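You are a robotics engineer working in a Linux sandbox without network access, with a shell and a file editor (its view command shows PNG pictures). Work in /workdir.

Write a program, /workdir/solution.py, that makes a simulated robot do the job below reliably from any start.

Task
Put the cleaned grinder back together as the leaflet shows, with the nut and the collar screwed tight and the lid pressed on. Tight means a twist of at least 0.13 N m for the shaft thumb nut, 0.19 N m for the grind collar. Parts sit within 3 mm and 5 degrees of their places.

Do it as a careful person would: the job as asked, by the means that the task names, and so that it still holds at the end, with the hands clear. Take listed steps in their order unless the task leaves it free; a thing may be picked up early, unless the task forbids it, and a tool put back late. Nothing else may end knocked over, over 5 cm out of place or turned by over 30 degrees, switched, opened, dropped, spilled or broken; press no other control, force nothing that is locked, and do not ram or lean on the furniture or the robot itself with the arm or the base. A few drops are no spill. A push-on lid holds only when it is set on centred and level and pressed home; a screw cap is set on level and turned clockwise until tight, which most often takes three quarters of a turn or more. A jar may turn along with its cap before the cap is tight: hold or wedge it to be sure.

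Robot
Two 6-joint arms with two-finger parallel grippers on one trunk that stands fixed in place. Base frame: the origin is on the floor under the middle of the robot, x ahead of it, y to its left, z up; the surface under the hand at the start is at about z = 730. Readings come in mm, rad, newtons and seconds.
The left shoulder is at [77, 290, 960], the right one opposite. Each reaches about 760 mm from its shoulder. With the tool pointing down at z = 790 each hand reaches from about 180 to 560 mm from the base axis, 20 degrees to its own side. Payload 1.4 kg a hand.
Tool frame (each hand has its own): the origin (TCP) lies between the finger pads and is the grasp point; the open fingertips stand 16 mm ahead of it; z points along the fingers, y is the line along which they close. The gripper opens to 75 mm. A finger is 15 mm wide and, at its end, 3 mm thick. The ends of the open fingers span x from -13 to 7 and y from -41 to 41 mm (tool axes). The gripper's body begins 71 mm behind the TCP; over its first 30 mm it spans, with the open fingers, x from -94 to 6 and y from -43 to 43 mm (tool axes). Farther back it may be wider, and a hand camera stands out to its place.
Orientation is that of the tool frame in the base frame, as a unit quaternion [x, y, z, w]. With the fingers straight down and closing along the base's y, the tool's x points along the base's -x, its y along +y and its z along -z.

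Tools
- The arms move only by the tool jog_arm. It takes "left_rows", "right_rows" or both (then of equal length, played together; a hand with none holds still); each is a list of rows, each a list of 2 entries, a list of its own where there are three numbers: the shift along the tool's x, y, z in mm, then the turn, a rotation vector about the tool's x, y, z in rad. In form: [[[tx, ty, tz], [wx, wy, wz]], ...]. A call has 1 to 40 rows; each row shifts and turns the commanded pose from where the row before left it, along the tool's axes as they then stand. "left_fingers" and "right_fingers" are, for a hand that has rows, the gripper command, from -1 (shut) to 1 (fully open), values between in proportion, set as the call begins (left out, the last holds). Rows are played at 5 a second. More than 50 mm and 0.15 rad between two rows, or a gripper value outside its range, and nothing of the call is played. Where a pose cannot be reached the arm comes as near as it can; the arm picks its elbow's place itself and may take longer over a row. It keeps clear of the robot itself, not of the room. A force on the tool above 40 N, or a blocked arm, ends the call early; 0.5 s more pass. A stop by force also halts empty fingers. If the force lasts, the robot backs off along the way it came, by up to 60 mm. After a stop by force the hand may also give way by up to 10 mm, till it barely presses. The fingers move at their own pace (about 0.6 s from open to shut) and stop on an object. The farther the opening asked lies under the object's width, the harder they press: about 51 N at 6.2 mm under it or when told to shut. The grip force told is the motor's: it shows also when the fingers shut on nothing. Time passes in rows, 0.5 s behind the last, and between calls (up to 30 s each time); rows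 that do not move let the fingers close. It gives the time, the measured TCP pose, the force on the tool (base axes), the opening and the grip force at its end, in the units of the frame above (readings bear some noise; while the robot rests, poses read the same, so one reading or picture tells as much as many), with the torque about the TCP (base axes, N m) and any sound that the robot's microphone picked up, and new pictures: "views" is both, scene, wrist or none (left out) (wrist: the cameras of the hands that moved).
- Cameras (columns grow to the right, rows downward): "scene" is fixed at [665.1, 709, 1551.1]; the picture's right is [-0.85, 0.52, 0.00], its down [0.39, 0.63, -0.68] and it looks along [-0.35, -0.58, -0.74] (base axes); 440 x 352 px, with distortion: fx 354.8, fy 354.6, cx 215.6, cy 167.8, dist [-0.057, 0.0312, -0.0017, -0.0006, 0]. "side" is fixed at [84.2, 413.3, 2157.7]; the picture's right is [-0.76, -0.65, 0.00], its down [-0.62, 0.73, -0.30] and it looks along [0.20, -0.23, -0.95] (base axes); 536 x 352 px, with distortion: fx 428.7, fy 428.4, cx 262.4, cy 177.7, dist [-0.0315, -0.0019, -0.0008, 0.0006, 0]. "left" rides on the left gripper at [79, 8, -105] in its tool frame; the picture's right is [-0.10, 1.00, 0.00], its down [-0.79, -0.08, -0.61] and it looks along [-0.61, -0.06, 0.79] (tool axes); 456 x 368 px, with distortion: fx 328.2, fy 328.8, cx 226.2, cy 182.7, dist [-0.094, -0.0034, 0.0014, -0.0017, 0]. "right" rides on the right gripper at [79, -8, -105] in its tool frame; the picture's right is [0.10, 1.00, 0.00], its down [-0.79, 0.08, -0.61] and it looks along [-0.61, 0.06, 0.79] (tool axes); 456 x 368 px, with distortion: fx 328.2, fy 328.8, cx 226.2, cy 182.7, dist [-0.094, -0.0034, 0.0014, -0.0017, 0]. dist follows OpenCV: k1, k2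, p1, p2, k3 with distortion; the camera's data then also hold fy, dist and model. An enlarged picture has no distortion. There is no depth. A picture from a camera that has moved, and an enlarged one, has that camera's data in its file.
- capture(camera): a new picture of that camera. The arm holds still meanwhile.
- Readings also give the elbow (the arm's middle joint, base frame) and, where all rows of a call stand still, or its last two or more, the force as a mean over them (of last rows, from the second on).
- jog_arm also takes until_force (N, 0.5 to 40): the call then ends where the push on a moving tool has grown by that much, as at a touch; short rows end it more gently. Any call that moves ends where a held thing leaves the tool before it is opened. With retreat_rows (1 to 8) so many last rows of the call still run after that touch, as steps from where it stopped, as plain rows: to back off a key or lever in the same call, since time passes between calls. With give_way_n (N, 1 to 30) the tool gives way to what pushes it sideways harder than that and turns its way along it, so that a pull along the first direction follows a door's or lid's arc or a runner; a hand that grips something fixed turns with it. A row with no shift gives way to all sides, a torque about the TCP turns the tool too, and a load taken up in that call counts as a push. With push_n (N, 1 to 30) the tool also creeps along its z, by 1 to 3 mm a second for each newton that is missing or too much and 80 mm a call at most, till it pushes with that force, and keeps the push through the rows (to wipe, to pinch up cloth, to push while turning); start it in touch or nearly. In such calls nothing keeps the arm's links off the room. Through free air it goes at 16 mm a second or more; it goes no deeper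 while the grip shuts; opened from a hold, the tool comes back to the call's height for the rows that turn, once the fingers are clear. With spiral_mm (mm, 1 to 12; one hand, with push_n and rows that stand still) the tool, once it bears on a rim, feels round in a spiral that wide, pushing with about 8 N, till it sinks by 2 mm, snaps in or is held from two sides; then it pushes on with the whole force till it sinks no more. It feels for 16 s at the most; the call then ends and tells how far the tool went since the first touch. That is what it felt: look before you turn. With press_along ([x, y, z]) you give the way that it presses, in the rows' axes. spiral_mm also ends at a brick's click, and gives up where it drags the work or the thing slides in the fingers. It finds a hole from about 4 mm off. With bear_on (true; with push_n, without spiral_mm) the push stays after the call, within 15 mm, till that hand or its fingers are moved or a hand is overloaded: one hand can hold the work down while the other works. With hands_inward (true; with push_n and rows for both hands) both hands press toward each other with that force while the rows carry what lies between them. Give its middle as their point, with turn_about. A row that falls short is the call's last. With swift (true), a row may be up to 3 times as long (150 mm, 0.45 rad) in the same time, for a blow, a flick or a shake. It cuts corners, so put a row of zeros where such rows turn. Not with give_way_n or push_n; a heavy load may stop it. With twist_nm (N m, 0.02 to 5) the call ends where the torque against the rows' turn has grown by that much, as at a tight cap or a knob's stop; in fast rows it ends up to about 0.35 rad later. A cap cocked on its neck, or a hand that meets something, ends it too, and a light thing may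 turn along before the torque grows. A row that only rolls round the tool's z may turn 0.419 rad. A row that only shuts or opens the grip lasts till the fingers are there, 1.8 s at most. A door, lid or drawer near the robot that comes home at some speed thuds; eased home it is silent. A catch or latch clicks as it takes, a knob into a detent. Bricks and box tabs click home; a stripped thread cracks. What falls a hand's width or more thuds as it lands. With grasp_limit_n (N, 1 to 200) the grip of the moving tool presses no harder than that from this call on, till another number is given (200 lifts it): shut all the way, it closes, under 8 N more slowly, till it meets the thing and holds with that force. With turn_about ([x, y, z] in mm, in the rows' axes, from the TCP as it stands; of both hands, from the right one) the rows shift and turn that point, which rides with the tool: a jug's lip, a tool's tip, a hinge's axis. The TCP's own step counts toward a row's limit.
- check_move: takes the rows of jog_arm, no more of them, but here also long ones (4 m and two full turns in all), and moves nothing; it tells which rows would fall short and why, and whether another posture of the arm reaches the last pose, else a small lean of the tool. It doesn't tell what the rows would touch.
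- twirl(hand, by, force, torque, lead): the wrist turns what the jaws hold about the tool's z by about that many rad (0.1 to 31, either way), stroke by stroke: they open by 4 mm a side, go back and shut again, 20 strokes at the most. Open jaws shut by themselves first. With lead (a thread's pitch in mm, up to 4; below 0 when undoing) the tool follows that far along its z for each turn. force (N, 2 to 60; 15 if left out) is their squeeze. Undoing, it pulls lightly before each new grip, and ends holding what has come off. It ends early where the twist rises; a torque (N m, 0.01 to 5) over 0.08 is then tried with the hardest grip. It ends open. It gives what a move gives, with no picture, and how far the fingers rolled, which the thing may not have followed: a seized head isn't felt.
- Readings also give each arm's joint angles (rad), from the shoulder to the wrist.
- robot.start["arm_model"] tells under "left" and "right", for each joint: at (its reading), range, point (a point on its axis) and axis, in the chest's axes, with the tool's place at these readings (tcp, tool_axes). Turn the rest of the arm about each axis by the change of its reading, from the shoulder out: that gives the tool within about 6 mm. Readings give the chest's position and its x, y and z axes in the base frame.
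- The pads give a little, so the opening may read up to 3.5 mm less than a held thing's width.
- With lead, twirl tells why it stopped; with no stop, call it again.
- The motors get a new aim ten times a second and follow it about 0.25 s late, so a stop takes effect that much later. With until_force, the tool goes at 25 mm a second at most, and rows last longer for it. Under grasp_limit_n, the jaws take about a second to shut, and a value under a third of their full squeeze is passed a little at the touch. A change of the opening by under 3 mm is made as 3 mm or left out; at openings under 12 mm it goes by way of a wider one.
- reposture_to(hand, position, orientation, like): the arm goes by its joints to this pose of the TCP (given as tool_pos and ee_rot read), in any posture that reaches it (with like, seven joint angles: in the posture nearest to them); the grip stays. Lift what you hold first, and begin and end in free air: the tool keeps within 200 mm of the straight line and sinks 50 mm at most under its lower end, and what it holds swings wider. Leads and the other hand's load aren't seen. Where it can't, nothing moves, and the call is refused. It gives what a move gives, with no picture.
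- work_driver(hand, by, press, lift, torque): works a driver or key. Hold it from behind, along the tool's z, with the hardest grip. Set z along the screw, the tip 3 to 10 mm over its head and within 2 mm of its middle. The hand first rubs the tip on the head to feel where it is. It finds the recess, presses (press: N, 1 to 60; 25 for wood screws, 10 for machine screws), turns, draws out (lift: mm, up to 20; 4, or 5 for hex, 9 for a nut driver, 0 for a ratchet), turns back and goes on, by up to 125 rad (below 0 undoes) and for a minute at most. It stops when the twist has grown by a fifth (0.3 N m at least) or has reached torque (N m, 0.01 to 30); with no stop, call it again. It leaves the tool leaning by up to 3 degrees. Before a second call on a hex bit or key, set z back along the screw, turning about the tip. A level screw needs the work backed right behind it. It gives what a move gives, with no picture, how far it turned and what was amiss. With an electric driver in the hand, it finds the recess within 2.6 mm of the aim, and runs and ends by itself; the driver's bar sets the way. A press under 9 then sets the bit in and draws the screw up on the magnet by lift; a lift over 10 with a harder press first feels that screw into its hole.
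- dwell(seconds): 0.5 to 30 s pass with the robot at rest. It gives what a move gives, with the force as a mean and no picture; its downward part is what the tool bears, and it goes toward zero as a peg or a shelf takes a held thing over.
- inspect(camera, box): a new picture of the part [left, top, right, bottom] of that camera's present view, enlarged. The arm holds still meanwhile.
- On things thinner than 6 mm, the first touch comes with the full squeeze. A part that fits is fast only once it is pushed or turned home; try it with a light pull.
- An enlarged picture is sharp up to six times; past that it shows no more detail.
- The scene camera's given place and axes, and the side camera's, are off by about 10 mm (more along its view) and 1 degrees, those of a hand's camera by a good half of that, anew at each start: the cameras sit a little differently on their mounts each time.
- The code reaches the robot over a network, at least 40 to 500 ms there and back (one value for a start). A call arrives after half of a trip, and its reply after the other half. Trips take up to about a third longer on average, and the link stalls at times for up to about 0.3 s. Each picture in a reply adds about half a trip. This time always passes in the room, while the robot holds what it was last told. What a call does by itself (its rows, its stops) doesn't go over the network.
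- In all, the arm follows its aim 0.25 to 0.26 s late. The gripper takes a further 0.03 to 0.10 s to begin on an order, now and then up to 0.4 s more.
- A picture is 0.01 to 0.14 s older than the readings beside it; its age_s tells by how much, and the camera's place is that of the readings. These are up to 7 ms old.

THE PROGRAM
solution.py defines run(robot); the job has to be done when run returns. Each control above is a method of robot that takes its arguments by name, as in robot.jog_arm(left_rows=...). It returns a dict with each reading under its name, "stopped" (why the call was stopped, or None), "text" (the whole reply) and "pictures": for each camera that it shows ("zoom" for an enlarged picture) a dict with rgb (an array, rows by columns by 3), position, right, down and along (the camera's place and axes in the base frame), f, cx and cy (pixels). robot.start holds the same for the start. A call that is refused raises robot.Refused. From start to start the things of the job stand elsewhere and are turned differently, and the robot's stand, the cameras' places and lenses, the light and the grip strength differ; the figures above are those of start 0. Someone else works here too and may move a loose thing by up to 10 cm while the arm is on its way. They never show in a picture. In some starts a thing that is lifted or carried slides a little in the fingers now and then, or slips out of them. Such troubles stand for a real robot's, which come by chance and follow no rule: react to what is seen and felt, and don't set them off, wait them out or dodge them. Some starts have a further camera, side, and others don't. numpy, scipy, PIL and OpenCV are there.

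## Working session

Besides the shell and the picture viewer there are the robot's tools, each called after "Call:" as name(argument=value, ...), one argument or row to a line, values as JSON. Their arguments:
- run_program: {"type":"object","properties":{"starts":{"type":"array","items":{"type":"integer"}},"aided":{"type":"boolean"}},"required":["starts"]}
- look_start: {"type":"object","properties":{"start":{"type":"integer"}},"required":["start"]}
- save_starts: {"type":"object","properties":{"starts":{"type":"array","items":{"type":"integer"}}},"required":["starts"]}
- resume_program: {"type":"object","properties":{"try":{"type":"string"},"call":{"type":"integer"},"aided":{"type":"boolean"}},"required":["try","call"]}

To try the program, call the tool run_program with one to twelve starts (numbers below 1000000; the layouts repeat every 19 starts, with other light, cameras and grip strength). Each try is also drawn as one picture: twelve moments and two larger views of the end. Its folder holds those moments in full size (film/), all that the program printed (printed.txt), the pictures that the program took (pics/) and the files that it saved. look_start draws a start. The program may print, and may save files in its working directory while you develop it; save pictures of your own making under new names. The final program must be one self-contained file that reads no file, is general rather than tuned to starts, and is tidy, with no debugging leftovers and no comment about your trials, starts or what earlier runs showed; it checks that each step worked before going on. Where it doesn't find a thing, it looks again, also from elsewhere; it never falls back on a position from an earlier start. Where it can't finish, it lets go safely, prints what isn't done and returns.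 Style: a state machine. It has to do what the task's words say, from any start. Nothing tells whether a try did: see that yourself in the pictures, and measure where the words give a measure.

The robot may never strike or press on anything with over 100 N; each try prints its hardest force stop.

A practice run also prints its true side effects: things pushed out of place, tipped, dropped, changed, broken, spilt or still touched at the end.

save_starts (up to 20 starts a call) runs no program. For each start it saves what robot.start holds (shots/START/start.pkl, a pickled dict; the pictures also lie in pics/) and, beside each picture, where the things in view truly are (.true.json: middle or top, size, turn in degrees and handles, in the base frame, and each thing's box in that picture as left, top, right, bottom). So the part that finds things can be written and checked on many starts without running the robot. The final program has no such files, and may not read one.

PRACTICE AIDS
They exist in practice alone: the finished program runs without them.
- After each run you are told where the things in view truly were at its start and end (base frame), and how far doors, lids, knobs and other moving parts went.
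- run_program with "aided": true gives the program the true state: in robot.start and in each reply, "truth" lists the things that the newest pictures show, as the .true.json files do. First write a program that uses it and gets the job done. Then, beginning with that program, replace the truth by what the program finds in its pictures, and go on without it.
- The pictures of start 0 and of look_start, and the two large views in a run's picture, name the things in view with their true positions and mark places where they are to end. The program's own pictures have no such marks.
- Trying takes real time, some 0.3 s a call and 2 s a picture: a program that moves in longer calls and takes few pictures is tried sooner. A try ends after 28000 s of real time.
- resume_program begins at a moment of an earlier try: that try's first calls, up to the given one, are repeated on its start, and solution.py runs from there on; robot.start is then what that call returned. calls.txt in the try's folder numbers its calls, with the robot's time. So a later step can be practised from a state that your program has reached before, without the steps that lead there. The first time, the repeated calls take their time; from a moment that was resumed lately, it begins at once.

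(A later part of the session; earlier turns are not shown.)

```bash
cd /workdir; wc -l src/*.py dev/*.py; cat src/a_geom.py src/b_shape.py src/c_models.py
```

```text
   174 src/a_geom.py
   188 src/b_shape.py
   200 src/c_models.py
   245 src/d_vision.py
   130 src/e_belief.py
   272 src/f_arm.py
    86 src/g_room.py
   190 src/h_bench.py
   306 src/i_skills.py
   159 src/j_fasten.py
   375 src/k_find.py
    46 dev/base0.py
    10 dev/crop.py
   110 dev/dbg.py
    58 dev/e_asm.py
    37 dev/e_body.py
    18 dev/e_common.py
    15 dev/e_creep.py
    23 dev/e_find.py
    21 dev/e_fric.py
    36 dev/e_glide.py
    25 dev/e_nut.py
    40 dev/e_self.py
    14 dev/e_sink.py
    19 dev/e_survey.py
     7 dev/ed.py
    19 dev/kin0.py
     4 dev/load.py
    41 dev/m_body.py
    19 dev/m_body2.py
    18 dev/m_body3.py
     9 dev/m_body4.py
    15 dev/m_cal.py
    34 dev/m_cal2.py
    18 dev/m_cal3.py
    41 dev/m_cal4.py
    19 dev/m_chute.py
    44 dev/m_fing.py
    15 dev/m_fing2.py
    42 dev/m_fing3.py
    12 dev/m_fing4.py
    12 dev/m_k.py
    37 dev/m_one.py
    46 dev/m_parts.py
    23 dev/m_self.py
    39 dev/m_self2.py
     9 dev/m_sp.py
    49 dev/m_tri.py
   104 dev/meas.py
    17 dev/mont.py
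     8 dev/o_board.py
    14 dev/o_cover.py
    17 dev/o_feas.py
    30 dev/o_find.py
    13 dev/o_spring.py
    16 dev/off.py
    25 dev/plotlay.py
    10 dev/sheet.py
     3 dev/short.py
    10 dev/showlog.py
    31 dev/sv.py
    16 dev/t.py
     9 dev/truth.py
     4 dev/wrap0.py
    44 dev/x0.py
  3740 total
"""Put the cleaned coffee grinder back together as its leaflet shows.

Lengths are in mm and angles in rad.  Poses are 4 x 4 matrices in the base frame.
"""
import contextlib
import copy
import functools
import itertools
import math
from dataclasses import dataclass

import cv2
import numpy as np
from scipy import linalg, ndimage
from scipy.spatial import ConvexHull
from scipy.spatial.distance import cdist
from scipy.spatial.transform import Rotation

UP = np.array([0.0, 0.0, 1.0])
DEG = math.pi / 180
RANDOM = np.random.default_rng(1)


# ---------------------------------------------------------------- geometry

def rotation(vector):
    return cv2.Rodrigues(np.array(vector, float))[0]


def rotvec(matrix):
    return Rotation.from_matrix(matrix[:3, :3]).as_rotvec()


def pose(turn=None, place=(0, 0, 0)):
    result = np.eye(4)
    if turn is not None:
        result[:3, :3] = turn
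    result[:3, 3] = place
    return result


def shift(x=0.0, y=0.0, z=0.0):
    return pose(None, (x, y, z))


def spin(x=0.0, y=0.0, z=0.0):
    return pose(rotation((x, y, z)))


def twist(six):
    """The pose of a shift (first three numbers) and a rotation vector (last three)."""
    return pose(rotation(six[3:6]), six[:3])


def inverse(frame):
    return pose(frame[:3, :3].T, -frame[:3, :3].T @ frame[:3, 3])


def apply(frame, points):
    return np.asarray(points, float) @ frame[:3, :3].T + frame[:3, 3]


def norm(vector):
    return float(np.linalg.norm(vector))


def unit(vector):
    vector = np.asarray(vector, float)
    return vector / np.maximum(np.linalg.norm(vector, axis=-1, keepdims=True), 1e-12)


def wrap(angle, period=2 * math.pi):
    return (angle + period / 2) % period - period / 2


def angle_between(a, b):
    return math.atan2(norm(np.cross(a, b)), float(np.dot(a, b)))


def swing(a, b):
    """The least rotation that takes direction a to direction b."""
    axis = np.cross(a, b)
    if norm(axis) < 1e-9:
        axis = np.cross(a, np.roll(a, 1) + (0.1, 0.2, 0.3))
    return rotation(unit(axis) * angle_between(a, b))


def heading(vector):
    return math.atan2(vector[1], vector[0])


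def between(a, b, share):
    return pose(a[:3, :3] @ rotation(share * rotvec(a[:3, :3].T @ b[:3, :3])),
                a[:3, 3] + share * (b[:3, 3] - a[:3, 3]))


def gap_between(a, b):
    """Distance and angle from one pose to another."""
    return norm(a[:3, 3] - b[:3, 3]), norm(rotvec(a[:3, :3].T @ b[:3, :3]))


def hand_down(place, yaw=0.0, pitch=0.0):
    """Tool pose with the fingers down, the camera looking toward yaw, the tips leaning that way by pitch."""
    return shift(*place) @ spin(z=yaw) @ spin(y=math.pi - pitch)


# ---------------------------------------------------------------- arm kinematics

class Chain:
    """Forward and inverse kinematics of one arm, from the model that the robot tells."""

    JOINTS = [0, 1, 3, 4, 5, 6]
    REST = np.array([0, 0, math.pi / 2, 0, math.pi / 2, 0])

    def __init__(self, model, chest):
        points = np.array(model["point"], float)[self.JOINTS] + chest
        axes = unit(np.array(model["axis"], float)[self.JOINTS])
        tool = pose(np.array(model["tool_axes"]).T, np.array(model["tcp"]) + chest)
        self.points, self.axes, self.tool = points, axes, tool
        points, axes, tool = self.links(2 * self.REST - np.array(model["at"])[self.JOINTS])
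        self.points, self.axes = points, np.round(axes)
        self.points[:, 1] = points[0, 1]
        self.tool = pose(np.round(tool[:3, :3]), (tool[0, 3], points[0, 1], tool[2, 3]))
        self.limits = np.array(model["range"])[self.JOINTS]
        self.base = self.points[0]
        wrist = np.array([points[4, 0], self.base[1], points[5, 2]])
        self.wrist = apply(inverse(self.tool), wrist)
        self.upper = norm(self.points[2] - self.points[1])
        fore = self.points[3] - self.points[2]
        self.fore, self.crook = norm(fore), math.atan2(fore[2], fore[0])
        self.stub = wrist[0] - self.points[3, 0]

    def links(self, q):
        """Points and axes of the joints, and the tool's pose."""
        frame = np.eye(4)
        points, axes = np.zeros((6, 3)), np.zeros((6, 3))
        for i in range(6):
            points[i], axes[i] = apply(frame, self.points[i]), frame[:3, :3] @ self.axes[i]
            turn = rotation(self.axes[i] * (q[i] - self.REST[i]))
            frame = frame @ pose(turn, self.points[i] - turn @ self.points[i])
        return points, axes, frame @ self.tool

    def forward(self, q):
        return self.links(q)[2]

    def solve(self, tool):
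        """Joint angles, elbow up, for a tool pose; None out of reach.  Limits are not checked."""
        wrist = apply(tool, self.wrist)
        azimuth = heading(wrist - self.base)
        out = np.array([math.cos(azimuth), math.sin(azimuth), 0])
        side = np.array([-out[1], out[0], 0])
        along = tool[:3, 2]
        dip = math.atan2(-along[2], along @ out)
        reach = (wrist - self.base) @ out - (self.points[1, 0] - self.base[0]) - self.stub * math.cos(dip)
        rise = wrist[2] - self.points[1, 2] + self.stub * math.sin(dip)
        cosine = (reach ** 2 + rise ** 2 - self.upper ** 2 - self.fore ** 2) / (2 * self.upper * self.fore)
        if abs(cosine) > 1:
            return None
        bend = math.acos(cosine)
        shoulder = math.atan2(reach, rise) - math.atan2(self.fore * math.sin(bend),
                                                        self.upper + self.fore * math.cos(bend))
        elbow = bend + self.crook
        knuckle = out * math.sin(dip) + UP * math.cos(dip)
        roll = math.atan2(-tool[:3, 0] @ np.cross(along, knuckle), -tool[:3, 0] @ knuckle)
        return np.array([azimuth * self.axes[0, 2], shoulder, elbow, dip - shoulder - elbow + math.pi / 2,
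                         math.pi / 2 + math.asin(np.clip(along @ side, -1, 1)) * self.axes[4, 2],
                         roll * self.axes[5, 0]])

    def slack(self, q):
        """How far the joints stay from their limits and the elbow from being straight."""
        if q is None:
            return -1.0
        return float(min((q - self.limits[:, 0]).min(), (self.limits[:, 1] - q).min(),
                         (q[2] - self.crook - 0.2) / 2))


# ---------------------------------------------------------------- solid models

def polygon_distance(outline, points):
    """Signed distance of plane points from a polygon, below zero inside."""
    a, b = outline, np.roll(outline, -1, axis=0)
    nearest = np.full(points.shape[:-1], np.inf)
    inside = np.zeros(points.shape[:-1], bool)
    for p, q in zip(a, b):
        along, rel = q - p, points - p
        share = np.clip(rel @ along / max(along @ along, 1e-12), 0, 1)
        nearest = np.minimum(nearest, np.linalg.norm(rel - share[..., None] * along, axis=-1))
        if along[1]:
            inside ^= ((p[1] > points[..., 1]) != (q[1] > points[..., 1])) & \
                      (rel[..., 0] < rel[..., 1] * along[0] / along[1])
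    return np.where(inside, -nearest, nearest)


def beyond(points, low, high):
    """How far points lie outside a box along one of its axes."""
    apart = np.abs(points - (low + high) / 2) - (high - low) / 2
    return np.maximum(np.maximum(apart[:, 0], apart[:, 1]), apart[:, 2])


class Section:
    """A polygon's signed distance, as a table."""

    BORDER = 6.0

    def __init__(self, outline):
        self.outline = np.array(outline, float)
        self.low = self.outline.min(axis=0) - self.BORDER
        self.high = self.outline.max(axis=0) + self.BORDER
        self.cell, self.table = max(0.25, math.sqrt(np.prod(self.high - self.low)) / 400), None

    def distance(self, a, b):
        if self.table is None:
            axes = [np.arange(lo, hi + self.cell, self.cell) for lo, hi in zip(self.low, self.high)]
            self.table = polygon_distance(self.outline, np.stack(np.meshgrid(*axes, indexing="ij"), -1))
        near_a, near_b = np.clip(a, self.low[0], self.high[0]), np.clip(b, self.low[1], self.high[1])
        rows = ((near_a - self.low[0]) / self.cell + 0.5).astype(int)
        columns = ((near_b - self.low[1]) / self.cell + 0.5).astype(int)
        return self.table[rows, columns] + np.hypot(a - near_a, b - near_b)


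class Shape:
    """A rigid thing: solids for hiding and colliding, and edges that show in pictures.

    It looks the same after a turn by `period` about its z; 0 stands for any turn.
    """

    def __init__(self, spacing=1.5, period=0.0):
        self.spacing, self.period = spacing, period
        self.solids, self.flanks = [], []
        self.points, self.tangents = np.zeros((0, 3)), np.zeros((0, 3))
        self.low, self.high = np.full(3, np.inf), np.full(3, -np.inf)

    def solid(self, distance, low, high):
        self.solids.append((distance, np.array(low, float), np.array(high, float)))
        self.low, self.high = np.minimum(self.low, low), np.maximum(self.high, high)

    def edge(self, points, tangents):
        self.points = np.vstack([self.points, points])
        self.tangents = np.vstack([self.tangents, unit(tangents)])

    def count(self, length):
        return max(2, round(length / self.spacing))

    def line(self, start, end):
        start, end = np.array(start, float), np.array(end, float)
        n = self.count(norm(end - start))
        self.edge(start + (np.arange(n)[:, None] + 0.5) / n * (end - start), np.tile(end - start, (n, 1)))

    def circle(self, radius, z, centre=(0, 0), arc=(0, 2 * math.pi)):
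        n = self.count(max(radius, 4) * (arc[1] - arc[0]))
        angles = arc[0] + (np.arange(n) + 0.5) / n * (arc[1] - arc[0])
        c, s = np.cos(angles), np.sin(angles)
        self.edge(np.c_[centre[0] + radius * c, centre[1] + radius * s, np.full(n, z)], np.c_[-s, c, 0 * c])

    def fluted(self, radius, depth, lobes, z, phase=0.0):
        n = self.count(2 * math.pi * radius)
        angles = np.arange(n) / n * 2 * math.pi
        radii = radius + depth * np.cos(lobes * angles + phase)
        points = np.c_[radii * np.cos(angles), radii * np.sin(angles), np.full(n, z)]
        self.edge(points, np.roll(points, -1, axis=0) - np.roll(points, 1, axis=0))

    def lathe(self, profile, rims=(), sides=(), centre=(0, 0), arc=(0, 2 * math.pi)):
        """A turned solid.  Rims are the profile's corners that show, sides the stretches that give an outline."""
        section = Section([(r if r else -20, z) for r, z in profile])
        middle, half = (arc[0] + arc[1]) / 2, (arc[1] - arc[0]) / 2

        def distance(p):
            x, y = p[..., 0] - centre[0], p[..., 1] - centre[1]
            radius = np.hypot(x, y)
            result = section.distance(radius, p[..., 2])
            if half < 3.14:
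                aside = np.abs(wrap(np.arctan2(y, x) - middle)) - half
                aside = radius * np.sin(np.clip(aside, -1.5, 1.5))
                result = np.where((result > 0) & (aside > 0), np.hypot(result, aside), np.maximum(result, aside))
            return result

        extent = [(centre[0] + r * math.cos(angle), centre[1] + r * math.sin(angle), z)
                  for r, z in profile for angle in np.linspace(*arc, 49)]
        self.solid(distance, np.min(extent, axis=0), np.max(extent, axis=0))
        for i in rims:
            self.circle(*profile[i], centre, arc)
        for i in sides:
            self.flanks.append((np.array(centre, float), profile[i], profile[i + 1], middle, half))

    def prism(self, outline, foot, top, frame=np.eye(4), levels=(), corners=()):
        """An outline drawn up along z; it shows at the given levels and upright at the given corners."""
        section, back = Section(outline), inverse(frame)

        def distance(p):
            p = apply(back, p)
            flat = section.distance(p[..., 0], p[..., 1])
            rise = np.maximum(foot - p[..., 2], p[..., 2] - top)
            return np.where((flat > 0) & (rise > 0), np.hypot(flat, rise), np.maximum(flat, rise))

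        ends = apply(frame, [(x, y, z) for x, y in outline for z in (foot, top)])
        self.solid(distance, ends.min(axis=0), ends.max(axis=0))
        for z in levels:
            for a, b in zip(outline, list(outline[1:]) + [outline[0]]):
                self.line(*apply(frame, [(*a, z), (*b, z)]))
        for i in corners:
            self.line(*apply(frame, [(*outline[i], foot), (*outline[i], top)]))

    def box(self, xs, ys, zs, frame=np.eye(4), shown=True):
        outline = [(xs[0], ys[0]), (xs[1], ys[0]), (xs[1], ys[1]), (xs[0], ys[1])]
        self.prism(outline, *zs, frame, zs if shown else (), range(4) if shown else ())

    def hull(self, corners):
        """The convex solid with these corners."""
        planes = np.unique(ConvexHull(corners).equations.round(6), axis=0)
        self.solid(lambda p: (p @ planes[:, :3].T + planes[:, 3]).max(axis=-1),
                   np.min(corners, axis=0), np.max(corners, axis=0))

    def path(self, corners):
        for start, end in zip(corners, corners[1:]):
            self.line(start, end)

    def distance(self, points, within=6.0):
        """Signed distance of points from the thing, cut off at `within`: one number, or one for each point."""
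        result = np.zeros(len(points)) + within
        near = np.nonzero(beyond(points, self.low, self.high) < result)[0]
        points = points[near]
        for distance, low, high in self.solids if len(near) else ():
            close = beyond(points, low, high) < np.maximum(result[near], 0)
            if close.any():
                result[near[close]] = np.minimum(result[near[close]], distance(points[close]))
        return result

    def edges_from(self, eye):
        """Points and tangents of the edges and of the outline seen from a place."""
        points, tangents = [self.points], [self.tangents]
        for centre, (r0, z0), (r1, z1), middle, half in self.flanks:
            away = eye[:2] - centre
            cosine = (r0 + (r1 - r0) / (z1 - z0) * (eye[2] - z0)) / max(norm(away), 1e-6)
            n = self.count(math.hypot(r1 - r0, z1 - z0))
            for sign in (-1, 1) if abs(cosine) < 0.95 else ():
                angle = heading(away) + sign * math.acos(cosine)
                if abs(wrap(angle - middle)) <= half:
                    out = np.array([math.cos(angle), math.sin(angle)])
                    start, end = np.append(centre + r0 * out, z0), np.append(centre + r1 * out, z1)
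                    points.append(start + (np.arange(n)[:, None] + 0.5) / n * (end - start))
                    tangents.append(np.tile(unit(end - start), (n, 1)))
        return np.vstack(points), np.vstack(tangents)

    def hides(self, points, eye, margin=-0.3):
        """Which points the thing hides from a place; all in its own frame."""
        rays = eye - points
        lengths = np.linalg.norm(rays, axis=1)
        rays = rays / lengths[:, None]
        with np.errstate(divide="ignore", invalid="ignore"):
            a, b = (self.low - max(margin, 0) - points) / rays, (self.high + max(margin, 0) - points) / rays
        enter = np.maximum(np.nanmax(np.minimum(a, b), axis=1), 0.3)
        leave = np.minimum(np.nanmin(np.maximum(a, b), axis=1), lengths)
        hidden = np.zeros(len(points), bool)
        live = np.nonzero(enter < leave)[0]
        travelled = enter[live]
        while len(live):
            room = self.distance(points[live] + travelled[:, None] * rays[live], 8.0) - margin
            hidden[live[room < 0]] = True
            travelled = travelled + np.maximum(room, 0.7)
            going = (room >= 0) & (travelled < leave[live])
            live, travelled = live[going], travelled[going]
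        return hidden


# ---------------------------------------------------------------- the hand, the grinder and its parts

TABLE, BOARD = 730.0, 740.0
TURN = 2 * math.pi

# Sections of a finger: z, front x, back x, and from half the opening out: pad, front edge, back edge.
FINGER = np.array([(16.0, 6.95, -3.3, -0.57, 2.8, 2.8), (-10.55, 7.0, -27.85, 0.89, 7.65, 6.6),
                   (-34.0, 7.2, -49.5, 2.18, 17.15, 14.1), (-52.4, 7.45, -70.0, 3.2, 24.6, 21.0),
                   (-70.2, 7.9, -85.0, 4.2, 24.0, 21.0)])
HAND_BALLS = np.array([(x, y, z, 8) for x in np.linspace(-87, -1, 8) for y in np.linspace(-36, 36, 7) for z in (-78, -94)] +
                      [(-44, 0, -115, 35), (-44, 0, -150, 35), (-85, 0, -118, 28),
                       (82, 0, -110, 28), (50, 0, -132, 16), (15, 0, -148, 16)], float)
# The hand as the robot's own check for collisions sees it.
COARSE_HAND = np.array([(x, side * y, z, r) for side in (1, -1) for x, y, z, r in (
    (-9, 39, 9, 19), (5, 56, -40, 12), (-20, 63, -70, 14), (-74, 52, -58, 19), (-35, 55, -31, 13),
    (-35, 5, -140, 37), (32, 5, -140, 17), (71, 13, -107, 17), (90, 16, -112, 13))], float)
PAD = np.array([0.5, 0.0, 13.0])


@functools.lru_cache(64)
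def hand_shape(gap):
    """The gripper, with the edges that its own camera sees."""
    shape = Shape()
    for side in (1, -1):
        levels = [[(x, side * (gap / 2 + y), z) for x, y in ((front, pad), (front, thick), (back, thin), (back, pad))]
                  for z, front, back, pad, thick, thin in FINGER]
        for lower, upper in zip(levels, levels[1:]):
            shape.hull(lower + upper)
        shape.path([level[1] for level in levels])
        shape.path([level[3] for level in levels[:3]])
        shape.edge(np.linspace(levels[0][0], levels[0][1], 8)[1:-1], [(0, 1, 0)] * 6)
    shape.box((-96, 11), (-62, 62), (-101, -66), shown=False)
    shape.lathe([(0, -200), (30, -200), (30, -101), (0, -101)], centre=(-44, 0))
    return shape


@functools.lru_cache(64)
def hand_balls(gap):
    """The gripper as balls (x, y, z, radius) for testing room; they grow with the distance from the tips."""
    balls = []
    for k, z in enumerate(np.r_[17, 14, 11, 8:-68:-3.5]):
        front, _, pad, thick, thin = (np.interp(-z, -FINGER[:, 0], FINGER[:, column]) for column in range(1, 6))
        back = z - 25.5
        inner = int((front - back) / (3.5 + 0.15 * (17 - z))) if k < 5 or k % 2 else 0
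        for share in np.linspace(0, 1, 2 + inner):
            for y in (pad, thick + share * (thin - thick)):
                balls += [(front + share * (back - front), side * (gap / 2 + y), z, 0.03 * (17 - z)) for side in (1, -1)]
    return np.vstack([balls, HAND_BALLS])


def turned(profile, sides=(), rims=None, period=0.0):
    shape = Shape(1.0, period)
    shape.lathe(profile, [i for i, (r, _) in enumerate(profile) if r] if rims is None else rims, sides)
    return shape


def rounded(x, half_x, half_y, radius):
    """Outline of a rectangle with round corners whose middle is at (x, 0)."""
    return [(x + sx * (half_x - radius) + radius * math.cos(angle), sy * (half_y - radius) + radius * math.sin(angle))
            for k, (sx, sy) in enumerate(((1, 1), (-1, 1), (-1, -1), (1, -1)))
            for angle in np.linspace(k, k + 1, 5) * TURN / 4]


SLOTS = [TURN / 6, TURN / 2, -TURN / 6]
BASE_MIDDLE = 38.7
BOARD_OUTLINE, BASE_OUTLINE = rounded(0, 160, 420, 12), rounded(BASE_MIDDLE, 90, 55, 21.3)
POST, DOCK = (-20, 375, 8), (-83.5, 215, 0)


def body_shape():
    """Origin under the shaft, x toward the cup."""
    shape = Shape(1.5, TURN)
    floor, top, inner, outer = 129.8, 150.0, 29.7, 39.7
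    shape.lathe([(0, floor), (4, floor), (4, 172.6), (3, 174.3), (0, 174.3)], (1, 2, 3), (1,))
    wall = [(inner, floor), (inner, top), (outer, top), (outer, floor)]
    for slot in SLOTS:
        arc = (slot + 17 * DEG, slot + 103 * DEG)
        shape.lathe(wall, (0, 1, 2), (2,), arc=arc)
        for angle in arc:
            shape.path(apply(spin(z=angle), [(r, 0, z) for r, z in wall + wall[:1]]))
        shape.lathe([(0, floor), (2.23, floor), (2.23, 138.2), (1.26, 139.2), (0, 139.2)], (1, 3), (1,),
                    centre=(35 * math.cos(slot), 35 * math.sin(slot)))
    shape.lathe([(0, 23.6), (42.4, 23.6), (42.4, 126.1), (41.3, 127.5), (41.3, floor), (0, floor)], (1, 2, 3, 4), (1,))
    shape.box((39, 54.5), (-12, 12), (98.1, 115.9))
    shape.path([(x, y, 115.9) for x, y in ((45.5, -8.8), (51.9, -8.8), (51.9, 8.8), (45.5, 8.8), (45.5, -8.8))])
    shape.lathe([(27.9, 23.6), (27.9, 25.6), (32.1, 25.6), (32.1, 23.6)], range(4), centre=(89.9, 0))
    shape.prism(BASE_OUTLINE, 9, 23.6, levels=(9, 23.6))
    shape.box((-40, 117), (-44, 44), (0, 9), shown=False)
    return shape


def chute_shape():
    """Origin in the spout's mouth, x away from the tower."""
    shape = turned([(8, 0), (11, 0), (11, 37.7), (9.2, 39.9), (0, 39.9), (0, 25), (8, 25)], (1,), (0, 1, 2), TURN)
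    shape.circle(9.2, 39.9, arc=(-2.3, 2.3))
    shape.prism([(-6.3, -10.6), (-39.6, -10.6), (-39.6, 10.6), (-6.3, 10.6)], 26, 39.7, corners=range(4))
    for z in (26, 39.7):
        shape.path([(-6.3, -10.6, z), (-39.6, -10.6, z), (-39.6, 10.6, z), (-6.3, 10.6, z)])
    shape.box((-38.5, -33.5), (-8, 8), (11.7, 26))
    return shape


def sweeper_shape():
    shape = turned([(4.65, 0), (19.8, 0), (19.8, 2.45), (8.85, 2.45), (8.85, 12), (4.65, 12)], (3,), period=TURN / 3)
    for k in range(3):
        shape.box((8.85, 19.55), (-0.92, 0.92), (2.45, 5.2), spin(z=k * TURN / 3))
    return shape


def cone_shape():
    shape = turned([(4.55, 0), (14.3, 0), (9.7, 17.2), (4.55, 17.2)], (), (0, 3), TURN / 9)
    shape.fluted(14.9, 0.63, 9, 0.3, 3.13)
    shape.fluted(10.1, 0.43, 9, 17.2)
    return shape


def carrier_shape():
    shape = turned([(21.3, 0), (29, 0), (29, 24), (26.1, 24), (25, 22.7), (25, 6.9), (21.3, 6.9)], (1,),
                   period=TURN / 3)
    for k in range(3):
        shape.box((28.5, 39.3), (-5.4, 5.4), (9.2, 12.8), spin(z=k * TURN / 3))
    return shape


def guard_shape():
    shape = turned([(17.55, 0.5), (21.5, 0.9), (21.5, 9.8), (17.55, 10)], (1,))
    shape.lathe([(0, 8.4), (10.8, 8.4), (10.8, 10), (6.3, 10), (6.3, 28.4), (4.9, 30), (0, 30)], range(1, 6), (3,))
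    return shape


def board_shape():
    """Origin in the middle of its top, y along its length."""
    shape = Shape(6.0)
    shape.prism(BOARD_OUTLINE, TABLE - BOARD, 0, levels=(0,))
    shape.lathe([(0, 0), (5.5, 0), (5.5, 8), (0, 8)], centre=POST[:2])
    for y in (130, 182.5, 235):
        shape.lathe([(0, 0), (2, 0), (2, 6), (0, 6)], centre=(5, y))
    return shape


def dock_shape():
    """The board's holder for the chute."""
    shape = Shape()
    shape.box((-7.7, 7.7), (-12, 12), (0, 28))
    return shape


def leaflet_shape():
    """The card and its stand.  Origin on the table under the middle of its lower edge, x to its back."""
    shape = Shape(6.0)
    corners = [(x, y, z) for x, z in ((0, 0), (155, 268), (260, 0)) for y in (-212, 212)]
    shape.hull(corners)
    shape.path([corners[i] for i in (0, 2, 3, 1, 0)])
    return shape


def unseen_shape():
    """All that lies on the table below a level."""
    shape = Shape()
    shape.hull(list(itertools.product((170, 1000), (-800, 800), (-300, 0))))
    return shape


def trunk_shape():
    """The robot's stand, in the base frame."""
    shape = Shape()
    shape.box((-200, 156), (-425, 425), (700, 850), shown=False)
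    shape.box((-200, 30), (-60, 60), (700, 1600), shown=False)
    for y in (-300, 300):
        shape.lathe([(0, 850), (51, 850), (51, 1015), (0, 1015)], centre=(60, y))
    return shape


SHAPES = {
    "trunk": trunk_shape(),
    "unseen": unseen_shape(),
    "board": board_shape(),
    "dock": dock_shape(),
    "leaflet": leaflet_shape(),
    "body": body_shape(),
    "cup": turned([(0, 0), (26.5, 0), (26.5, 58), (24.3, 58), (24.3, 3.4), (0, 3.4)], (1,)),
    "chute": chute_shape(),
    "sweeper": sweeper_shape(),
    "cone": cone_shape(),
    "spacer": turned([(4.55, 0.2), (8.3, 0.2), (8.3, 3.8), (4.55, 3.8)], (1,)),
    "nut": turned([(4.25, 0), (9, 0), (8.85, 11.85), (4.25, 11.85)], (1,)),
    "spring": turned([(3.05, 0), (4.5, 0), (4.5, 14), (3.05, 14)], (1,)),
    "carrier": carrier_shape(),
    "ring": turned([(17, 0), (23.5, 0), (23.5, 22), (20.3, 22)], (1,), (1, 2, 3)),
    "collar": turned([(40.5, 0), (44, 0), (44, 23.2), (44, 25.3), (43.05, 26.4), (28.3, 26.4), (28.3, 45), (23.5, 45),
                      (22.6, 43.9), (22.6, 26.2), (18.9, 26.2), (18.9, 23.1), (40.5, 23.1)], (1, 5),
                     (0, 1, 2, 3, 4, 5, 6, 7, 8, 10, 11)),
    "guard": guard_shape(),
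    "hopper": turned([(18.7, 0), (22, 0), (22, 7), (28.5, 7), (28.5, 36), (25.8, 36), (25.8, 22), (18.7, 11.7)],
                     (3,), (0, 1, 3, 4, 5, 7)),
    "bellows": turned([(22.5, 0), (25, 0), (25, 6), (27.8, 6), (28, 38), (22.5, 38)], (3,), (0, 1, 3, 4, 5)),
    "lid": turned([(0, 0), (22, 0), (22, 7), (28.5, 7), (28.5, 16), (26.5, 18), (0, 18)], (3,), (1, 3, 4, 5)),
}
```

```bash
cd /workdir; cat src/d_vision.py src/e_belief.py
```

```text
# ---------------------------------------------------------------- pictures and model fitting

def sample(image, uv):
    """Bilinear samples of an image at points whose last axis is (column, row)."""
    flat = np.ascontiguousarray(uv, np.float32).reshape(-1, 2)
    padded = np.vstack([flat, np.zeros((-len(flat) % 256 + 256, 2), np.float32)]).reshape(-1, 256, 2)
    values = cv2.remap(image, padded, None, cv2.INTER_LINEAR, borderMode=cv2.BORDER_REPLICATE)
    return values.reshape(-1, *image.shape[2:])[:len(flat)].reshape(*uv.shape[:-1], *image.shape[2:])


def camera_frame(picture):
    axes = np.array([picture["right"], picture["down"], picture["along"]]).T
    return pose(Rotation.from_matrix(axes).as_matrix(), picture["position"])


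def hidden_by(covers, points, eye):
    """Which points are hidden from a place by things given as (shape, pose, margin)."""
    hidden = np.zeros(len(points), bool)
    if not len(points):
        return hidden
    start = points.mean(axis=0)
    ray, width = eye - start, np.linalg.norm(points - start, axis=1).max()
    for shape, frame, margin in covers:
        middle = apply(frame, (shape.low + shape.high) / 2) - start
        if norm(middle - ray * min(max(middle @ ray / (ray @ ray), 0), 1)) < width + norm(shape.high - shape.low) / 2:
            back = inverse(frame)
            hidden[~hidden] = shape.hides(apply(back, points[~hidden]), apply(back, eye), margin)
    return hidden


class View:
    """An undistorted picture with its camera's pose: x to the right, y down, z along the view."""

    BINS = 8

    def __init__(self, picture, frame=None):
        self.rgb, self.f = picture["rgb"], picture["f"]
        self.middle = np.array([picture["cx"], picture["cy"]])
        if picture.get("dist") is not None:
            lens, plain = (np.array([(self.f, 0, self.middle[0]), (0, fy, self.middle[1]), (0, 0, 1)])
                           for fy in (picture.get("fy", self.f), self.f))
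            self.rgb = cv2.undistort(self.rgb, lens, np.array(picture["dist"], float), None, plain)
        self.told = camera_frame(picture)
        self.frame = self.told if frame is None else frame
        self.size = np.array(self.rgb.shape[1::-1])
        self.responses = {}

    def tone(self):
        return cv2.GaussianBlur(np.log(self.rgb.astype(np.float32) + 30) * 100, (0, 0), 0.7)

    def cut(self, point=None, radius=0.0):
        """A fresh view of this picture, or of its part within some millimetres of a point."""
        low, high = np.zeros(2, int), self.size
        if point is not None:
            uv, reach = self.project(point), radius * self.scale(point) + 12
            low, high = np.clip(uv - reach, 0, self.size - 16).astype(int), np.clip(uv + reach, 16, self.size).astype(int)
        part = copy.copy(self)
        vars(part).pop("tone", None)
        part.rgb, part.responses = self.rgb[low[1]:high[1], low[0]:high[0]], {}
        part.middle, part.size = self.middle - low, high - low
        return part

    def look_up(self, values, points):
        """What a map of the picture, at any size, holds for points; nothing outside the picture."""
        uv = self.project(points)
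        return self.holds(uv) * sample(values.astype(np.float32), (uv + 0.5) * values.shape[1] / self.size[0] - 0.5)

    def pixels(self, step):
        """The middles of the picture's blocks of so many pixels."""
        return np.stack(np.meshgrid(*((np.arange(size // step) + 0.5) * step - 0.5 for size in self.size)), -1)

    @property
    def eye(self):
        return self.frame[:3, 3]

    def project(self, points):
        local = apply(inverse(self.frame), points)
        return self.middle + self.f * local[..., :2] / np.maximum(local[..., 2:], 1e-3)

    def ray(self, uv):
        flat = (np.asarray(uv, float) - self.middle) / self.f
        return unit(np.concatenate([flat, np.ones_like(flat[..., :1])], -1) @ self.frame[:3, :3].T)

    def ground(self, uv, z):
        ray = self.ray(uv)
        return self.eye + ray * ((z - self.eye[2]) / np.minimum(ray[..., 2:], -0.01))

    def holds(self, uv, border=2):
        return ((uv >= border) & (uv <= self.size - 1 - border)).all(axis=-1)

    def scale(self, points):
        """Pixels to the millimetre at points."""
        return self.f / np.maximum((points - self.eye) @ self.frame[:3, 2], 1.0)

    def normals(self, points, tangents):
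        uv = self.project(points)
        along = self.project(points + 0.05 * tangents) - uv
        return uv, unit(along)[:, ::-1] * (1, -1), np.linalg.norm(along, axis=1) / 0.05

    def edges(self, shape, frame, covers=(), border=2, most=1500):
        """The shape's edges that show, in its own frame."""
        eye = apply(inverse(frame), self.eye)
        points, tangents = shape.edges_from(eye)
        placed = apply(frame, points)
        uv, _, stretch = self.normals(placed, tangents @ frame[:3, :3].T)
        keep = self.holds(uv, border) & (stretch > 0.3 * self.scale(placed))
        keep &= np.cumsum(keep) % (1 + keep.sum() // most) == 0
        keep[keep] = ~shape.hides(points[keep], eye)
        keep[keep] = ~hidden_by(covers, placed[keep], self.eye)
        return points[keep], tangents[keep]

    def response(self, shrink):
        """For each direction, how much edge there is at or next to each pixel of the shrunk picture."""
        if shrink not in self.responses:
            tone = cv2.GaussianBlur(self.tone, (0, 0), 0.3 + 0.25 * shrink)
            dx, dy = (cv2.Sobel(tone, cv2.CV_32F, *order, scale=1 / 8) for order in ((1, 0), (0, 1)))
            xx, yy, xy = (dx * dx).mean(axis=2), (dy * dy).mean(axis=2), (dx * dy).mean(axis=2)
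            strength = np.sqrt(xx + yy)
            angle = 0.5 * np.arctan2(2 * xy, xx - yy)
            grid, across = self.pixels(1), np.stack([np.cos(angle), np.sin(angle)], -1)
            crest = (strength >= sample(strength, grid + across)) & (strength >= sample(strength, grid - across))
            strength = crest * strength ** 2 / (strength ** 2 + 2.5 ** 2)
            maps = []
            for k in range(self.BINS):
                layer = strength * np.maximum(np.cos(2 * angle - 2 * math.pi * k / self.BINS), 0) ** 3
                layer = cv2.dilate(layer.astype(np.float32), np.ones((shrink | 1, shrink | 1)))[::shrink, ::shrink]
                layer = np.maximum(layer, 0.7 * cv2.dilate(layer, np.ones((3, 3))))
                maps.append(layer - 0.6 * cv2.blur(layer, (13, 13)))
            self.responses[shrink] = np.array(maps)
        return self.responses[shrink]

    def slide(self, points, tangents, reach, shrink=2):
        """Score of edges for each shift in the picture of up to `reach` pixels, and the shifts."""
        maps = self.response(shrink)
        r = max(1, round(reach / shrink))
        uv, normal, _ = self.normals(points, tangents)
        bins = np.round(np.arctan2(normal[:, 1], normal[:, 0]) / math.pi * self.BINS).astype(int) % self.BINS
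        total = np.zeros((2 * r + 1, 2 * r + 1), np.float32)
        for (u, v), k in zip(np.round(uv / shrink).astype(int).tolist(), bins.tolist()):
            left, top = max(u - r, 0), max(v - r, 0)
            patch = maps[k, top:max(v + r + 1, 0), left:max(u + r + 1, 0)]
            total[top - v + r:top - v + r + patch.shape[0], left - u + r:left - u + r + patch.shape[1]] += patch
        return total / max(len(uv), 12), np.arange(-r, r + 1) * shrink

    def crests(self, uv, normal, reach):
        """Offsets along the normals at which the colour changes most, and how clear each is."""
        steps = np.arange(-reach - 1.5, reach + 2)
        tangent = normal[:, ::-1] * (1, -1)
        grid = (uv[:, None, None] + steps[:, None, None] * normal[:, None, None]
                + np.array([-1.5, 0, 1.5])[:, None] * tangent[:, None, None])
        profile = sample(self.tone, grid).mean(axis=2)
        slope = np.sqrt((np.diff(profile, axis=1) ** 2).mean(axis=2))
        before, here, after = slope[:, :-2], slope[:, 1:-1], slope[:, 2:]
        crest = (here > before) & (here >= after)
        offsets = steps[1:-2] + 0.5 + 0.5 * (before - after) / np.minimum(before - 2 * here + after, -1e-6) * crest
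        return offsets, crest * here ** 2 / (here ** 2 + 3.0 ** 2)


def match(view, points, tangents, width):
    """For each edge point: its normal in the picture, the offset to the likeliest crest, and its weight."""
    uv, normal, _ = view.normals(points, tangents)
    offsets, clear = view.crests(uv, normal, math.ceil(2.5 * width))
    weights = clear * np.exp(-0.5 * (offsets / width) ** 2)
    best = weights.argmax(axis=1)
    rows = np.arange(len(uv))
    return normal, offsets[rows, best], weights[rows, best] * view.holds(uv)


class Fit:
    """A shape's pose as fitted to a picture; `info` is what the picture alone tells about it."""

    def __init__(self, frame, score, points, info):
        self.frame, self.score, self.points, self.count, self.info = frame, score, points, len(points), info


def refine(view, shape, frame, spread, prior=None, covers=(), widths=(4, 2.5, 1.6, 1.1)):
    """Fit a shape's pose to the edges in a picture.

    The pose is drawn toward `prior`, with the given spreads of its six freedoms (or their information matrix).
    """
    prior = frame if prior is None else prior
    spread = np.asarray(spread, float)
    stiffness = np.diag(spread ** -2.0) if spread.ndim == 1 else spread
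    info = np.zeros((6, 6))
    for stage, width in enumerate(widths):
        if stage in (0, len(widths) - 2):
            points, tangents = view.edges(shape, frame, covers)
            if len(points) < 8:
                return Fit(frame, 0.0, points, info)
        for _ in range(3):
            placed = apply(frame, points)
            normal, offset, weight = match(view, placed, tangents @ frame[:3, :3].T, width)
            local = apply(inverse(view.frame), placed)
            pull = np.c_[normal, -(normal * local[:, :2]).sum(axis=1) / local[:, 2]] * (view.f / local[:, 2:])
            pull = pull @ view.frame[:3, :3].T @ frame[:3, :3]
            jacobian = np.c_[pull, np.cross(points, pull)]
            weight = weight * min(1, 60 / len(points)) / max(0.6 * width, 0.8) ** 2
            info = jacobian.T @ (jacobian * weight[:, None])
            off = inverse(prior) @ frame
            step = np.linalg.solve(info + stiffness,
                                   jacobian.T @ (weight * offset) - stiffness @ np.r_[off[:3, 3], rotvec(off)])
            frame = frame @ twist(step)
    score = match(view, apply(frame, points), tangents @ frame[:3, :3].T, widths[-1])[2].mean()
    return Fit(frame, float(score), points, info)


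def search(view, shape, guesses, reach, covers=(), keep=3, level=False):
    """The likeliest poses among guesses that may each be off by `reach` mm across the view.

    With `level` they are moved in their own height, else at their distance from the camera.
    """
    found = []
    for frame in guesses:
        points, tangents = view.edges(shape, frame, covers, -reach * view.scale(frame[:3, 3]), 350)
        if len(points) < 8:
            continue
        points, tangents = apply(frame, points), tangents @ frame[:3, :3].T
        middle = points.mean(axis=0)
        scale = view.scale(middle)
        total, shifts = view.slide(points, tangents, reach * scale, int(np.clip(round(0.7 * scale), 1, 3)))
        rows, columns = np.nonzero(total == cv2.dilate(total, np.ones((7, 7))))
        for i in np.argsort(-total[rows, columns])[:keep]:
            uv = view.project(middle) + (shifts[columns[i]], shifts[rows[i]])
            ray = view.ray(uv)
            if level:
                place = view.ground(uv, middle[2])
            else:
                place = view.eye + ray * view.f / scale / (ray @ view.frame[:3, 2])
            found.append((float(total[rows[i], columns[i]]), shift(*(place - middle)) @ frame))
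    return [frame for _, frame in sorted(found, key=lambda item: -item[0])[:keep]]


def variants(shape, cov, centre):
    """Small turns about a point that cover the doubt about a shape's rotation."""
    step = np.clip(4 / norm((shape.high - shape.low)[:2]), 0.06, 0.14)
    span = min(2.2 * math.sqrt(cov[5, 5]), shape.period / 2)
    turns = [np.outer(np.arange(-(span // step), span // step + 1) * step, UP)]
    values, axes = np.linalg.eigh(cov[3:5, 3:5])
    for value, axis in zip(values, axes.T):
        count = 2.2 * math.sqrt(max(value, 0)) // 0.18
        turns.append(np.outer(np.arange(-count, count + 1) * 0.18, np.r_[axis, 0]))
    return [shift(*centre) @ spin(*(a + b)) @ spin(*yaw) @ shift(*-centre) for yaw, a, b in itertools.product(*turns)]


# ---------------------------------------------------------------- what is known, and how well

def adjoint(frame):
    """Takes a small shift and turn in a frame's own axes to those of the frame that it is given in."""
    turn, place = frame[:3, :3], frame[:3, 3]
    result = np.zeros((6, 6))
    result[:3, :3] = result[3:, 3:] = turn
    result[:3, 3:] = np.cross(place, turn.T).T
    return result


def untwist(frame):
    return np.r_[frame[:3, 3], rotvec(frame)]


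def variance(spread, pivot=None):
    """Covariance from spreads; those of a pose may be given for turns about a point, or in the axes of a frame."""
    cov = np.diag(np.square(np.asarray(spread, float)))
    if pivot is None:
        return cov
    change = adjoint(pivot if np.ndim(pivot) == 2 else shift(*pivot))
    return change @ cov @ change.T


class Belief:
    """One Kalman filter over the errors of both arms and cameras and the poses of all things."""

    def __init__(self):
        self.mean, self.cov = np.zeros(0), np.zeros((0, 0))

    def add(self, mean, spread):
        span = slice(len(self.mean), len(self.mean) + len(mean))
        self.mean, self.cov = np.r_[self.mean, mean], linalg.block_diag(self.cov, variance(spread))
        return span

    def rewrite(self, span, jacobian, noise):
        """The errors in a span become this mix of the present ones, with some fresh noise."""
        cross = jacobian @ self.cov
        own = cross @ jacobian.T + noise
        self.cov[span], self.cov[:, span] = cross, cross.T
        self.cov[span, span] = own

    def fade(self, span, kept, spread):
        """A drifting error keeps only a share of itself."""
        self.mean[span] *= kept
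        self.rewrite(span, kept * np.eye(len(self.mean))[span], (1 - kept ** 2) * variance(spread))

    def constrain(self, jacobian, miss, spread):
        """Learn that a mix of the errors should grow by `miss`."""
        cross = jacobian @ self.cov
        gain = np.linalg.solve(cross @ jacobian.T + variance(spread), cross).T
        self.mean = self.mean + gain @ miss
        self.cov = self.cov - gain @ cross

    def doubt(self, thing, origin, ray=np.zeros(3)):
        """Covariance of one pose as seen from another."""
        jacobian = thing.jacobian_from(origin, ray)
        return jacobian @ self.cov @ jacobian.T

    def observe(self, thing, camera, ray, seen, info, noise):
        """Take in a pose, seen along a ray, that was fitted under this filter's own prediction plus `noise`."""
        start = self.mean.copy()
        for _ in range(3):
            jacobian = thing.jacobian_from(camera, ray)
            cross = jacobian @ self.cov
            total = cross @ jacobian.T + noise
            miss = untwist(inverse(thing.apparent(ray)) @ camera.frame @ seen) + jacobian @ (self.mean - start)
            self.mean = start + cross.T @ np.linalg.solve(total, miss)
        cov = self.cov - cross.T @ np.linalg.solve(np.eye(6) + info @ total, info) @ cross
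        self.cov = (cov + cov.T) / 2


class Thing:
    """Something with an uncertain pose, in the room or fixed to a holder.

    Its model may be a little too large or too small, so that it seems farther or nearer than it is.
    """

    def __init__(self, belief, kind, local, spread, holder=None):
        self.belief, self.kind, self.anchor, self.holder = belief, kind, local, holder
        self.span = belief.add(np.zeros(6), spread)
        self.size = belief.add([0], [0.002 + 0.3 / norm(self.shape.high - self.shape.low) if kind in SHAPES else 0.001])

    @property
    def shape(self):
        return SHAPES[self.kind]

    @property
    def local(self):
        return self.anchor @ twist(self.belief.mean[self.span])

    @property
    def frame(self):
        return self.holder.frame @ self.local if self.holder else self.local

    @property
    def middle(self):
        return apply(self.frame, (self.shape.low + self.shape.high) / 2)

    def apparent(self, ray):
        """The pose that it seems to have to a camera whose ray to it, in its own axes, is this one."""
        return self.frame @ shift(*(ray * self.belief.mean[self.size]))

    def jacobian(self):
        """How the pose, in its own axes, depends on the filter's errors."""
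        result = np.eye(len(self.belief.mean))[self.span]
        return result + adjoint(inverse(self.local)) @ self.holder.jacobian() if self.holder else result

    def jacobian_from(self, origin, ray=np.zeros(3)):
        result = self.jacobian()
        result[:3, self.size] = ray[:, None]
        return result - adjoint(inverse(self.frame) @ origin.frame) @ origin.jacobian() if origin else result

    def put(self, frame, spread, holder=None, pivot=None):
        """Forget the old pose for this one."""
        self.holder, self.anchor = holder, inverse(holder.frame) @ frame if holder else frame
        self.belief.mean[self.span] = 0
        self.belief.rewrite(self.span, np.zeros((6, len(self.belief.mean))), variance(spread, pivot))

    def hand_over(self, holder, spread, pivot=None):
        """From now on it is fixed to another holder; it may have shifted by `spread` meanwhile."""
        frame, jacobian = self.frame, self.jacobian_from(holder)
        self.holder, self.anchor = holder, inverse(holder.frame) @ frame if holder else frame
        self.belief.mean[self.span] = 0
        self.belief.rewrite(self.span, jacobian, variance(spread, pivot))

    def loosen(self, spread, pivot=None):
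        self.hand_over(self.holder, spread, pivot)
```

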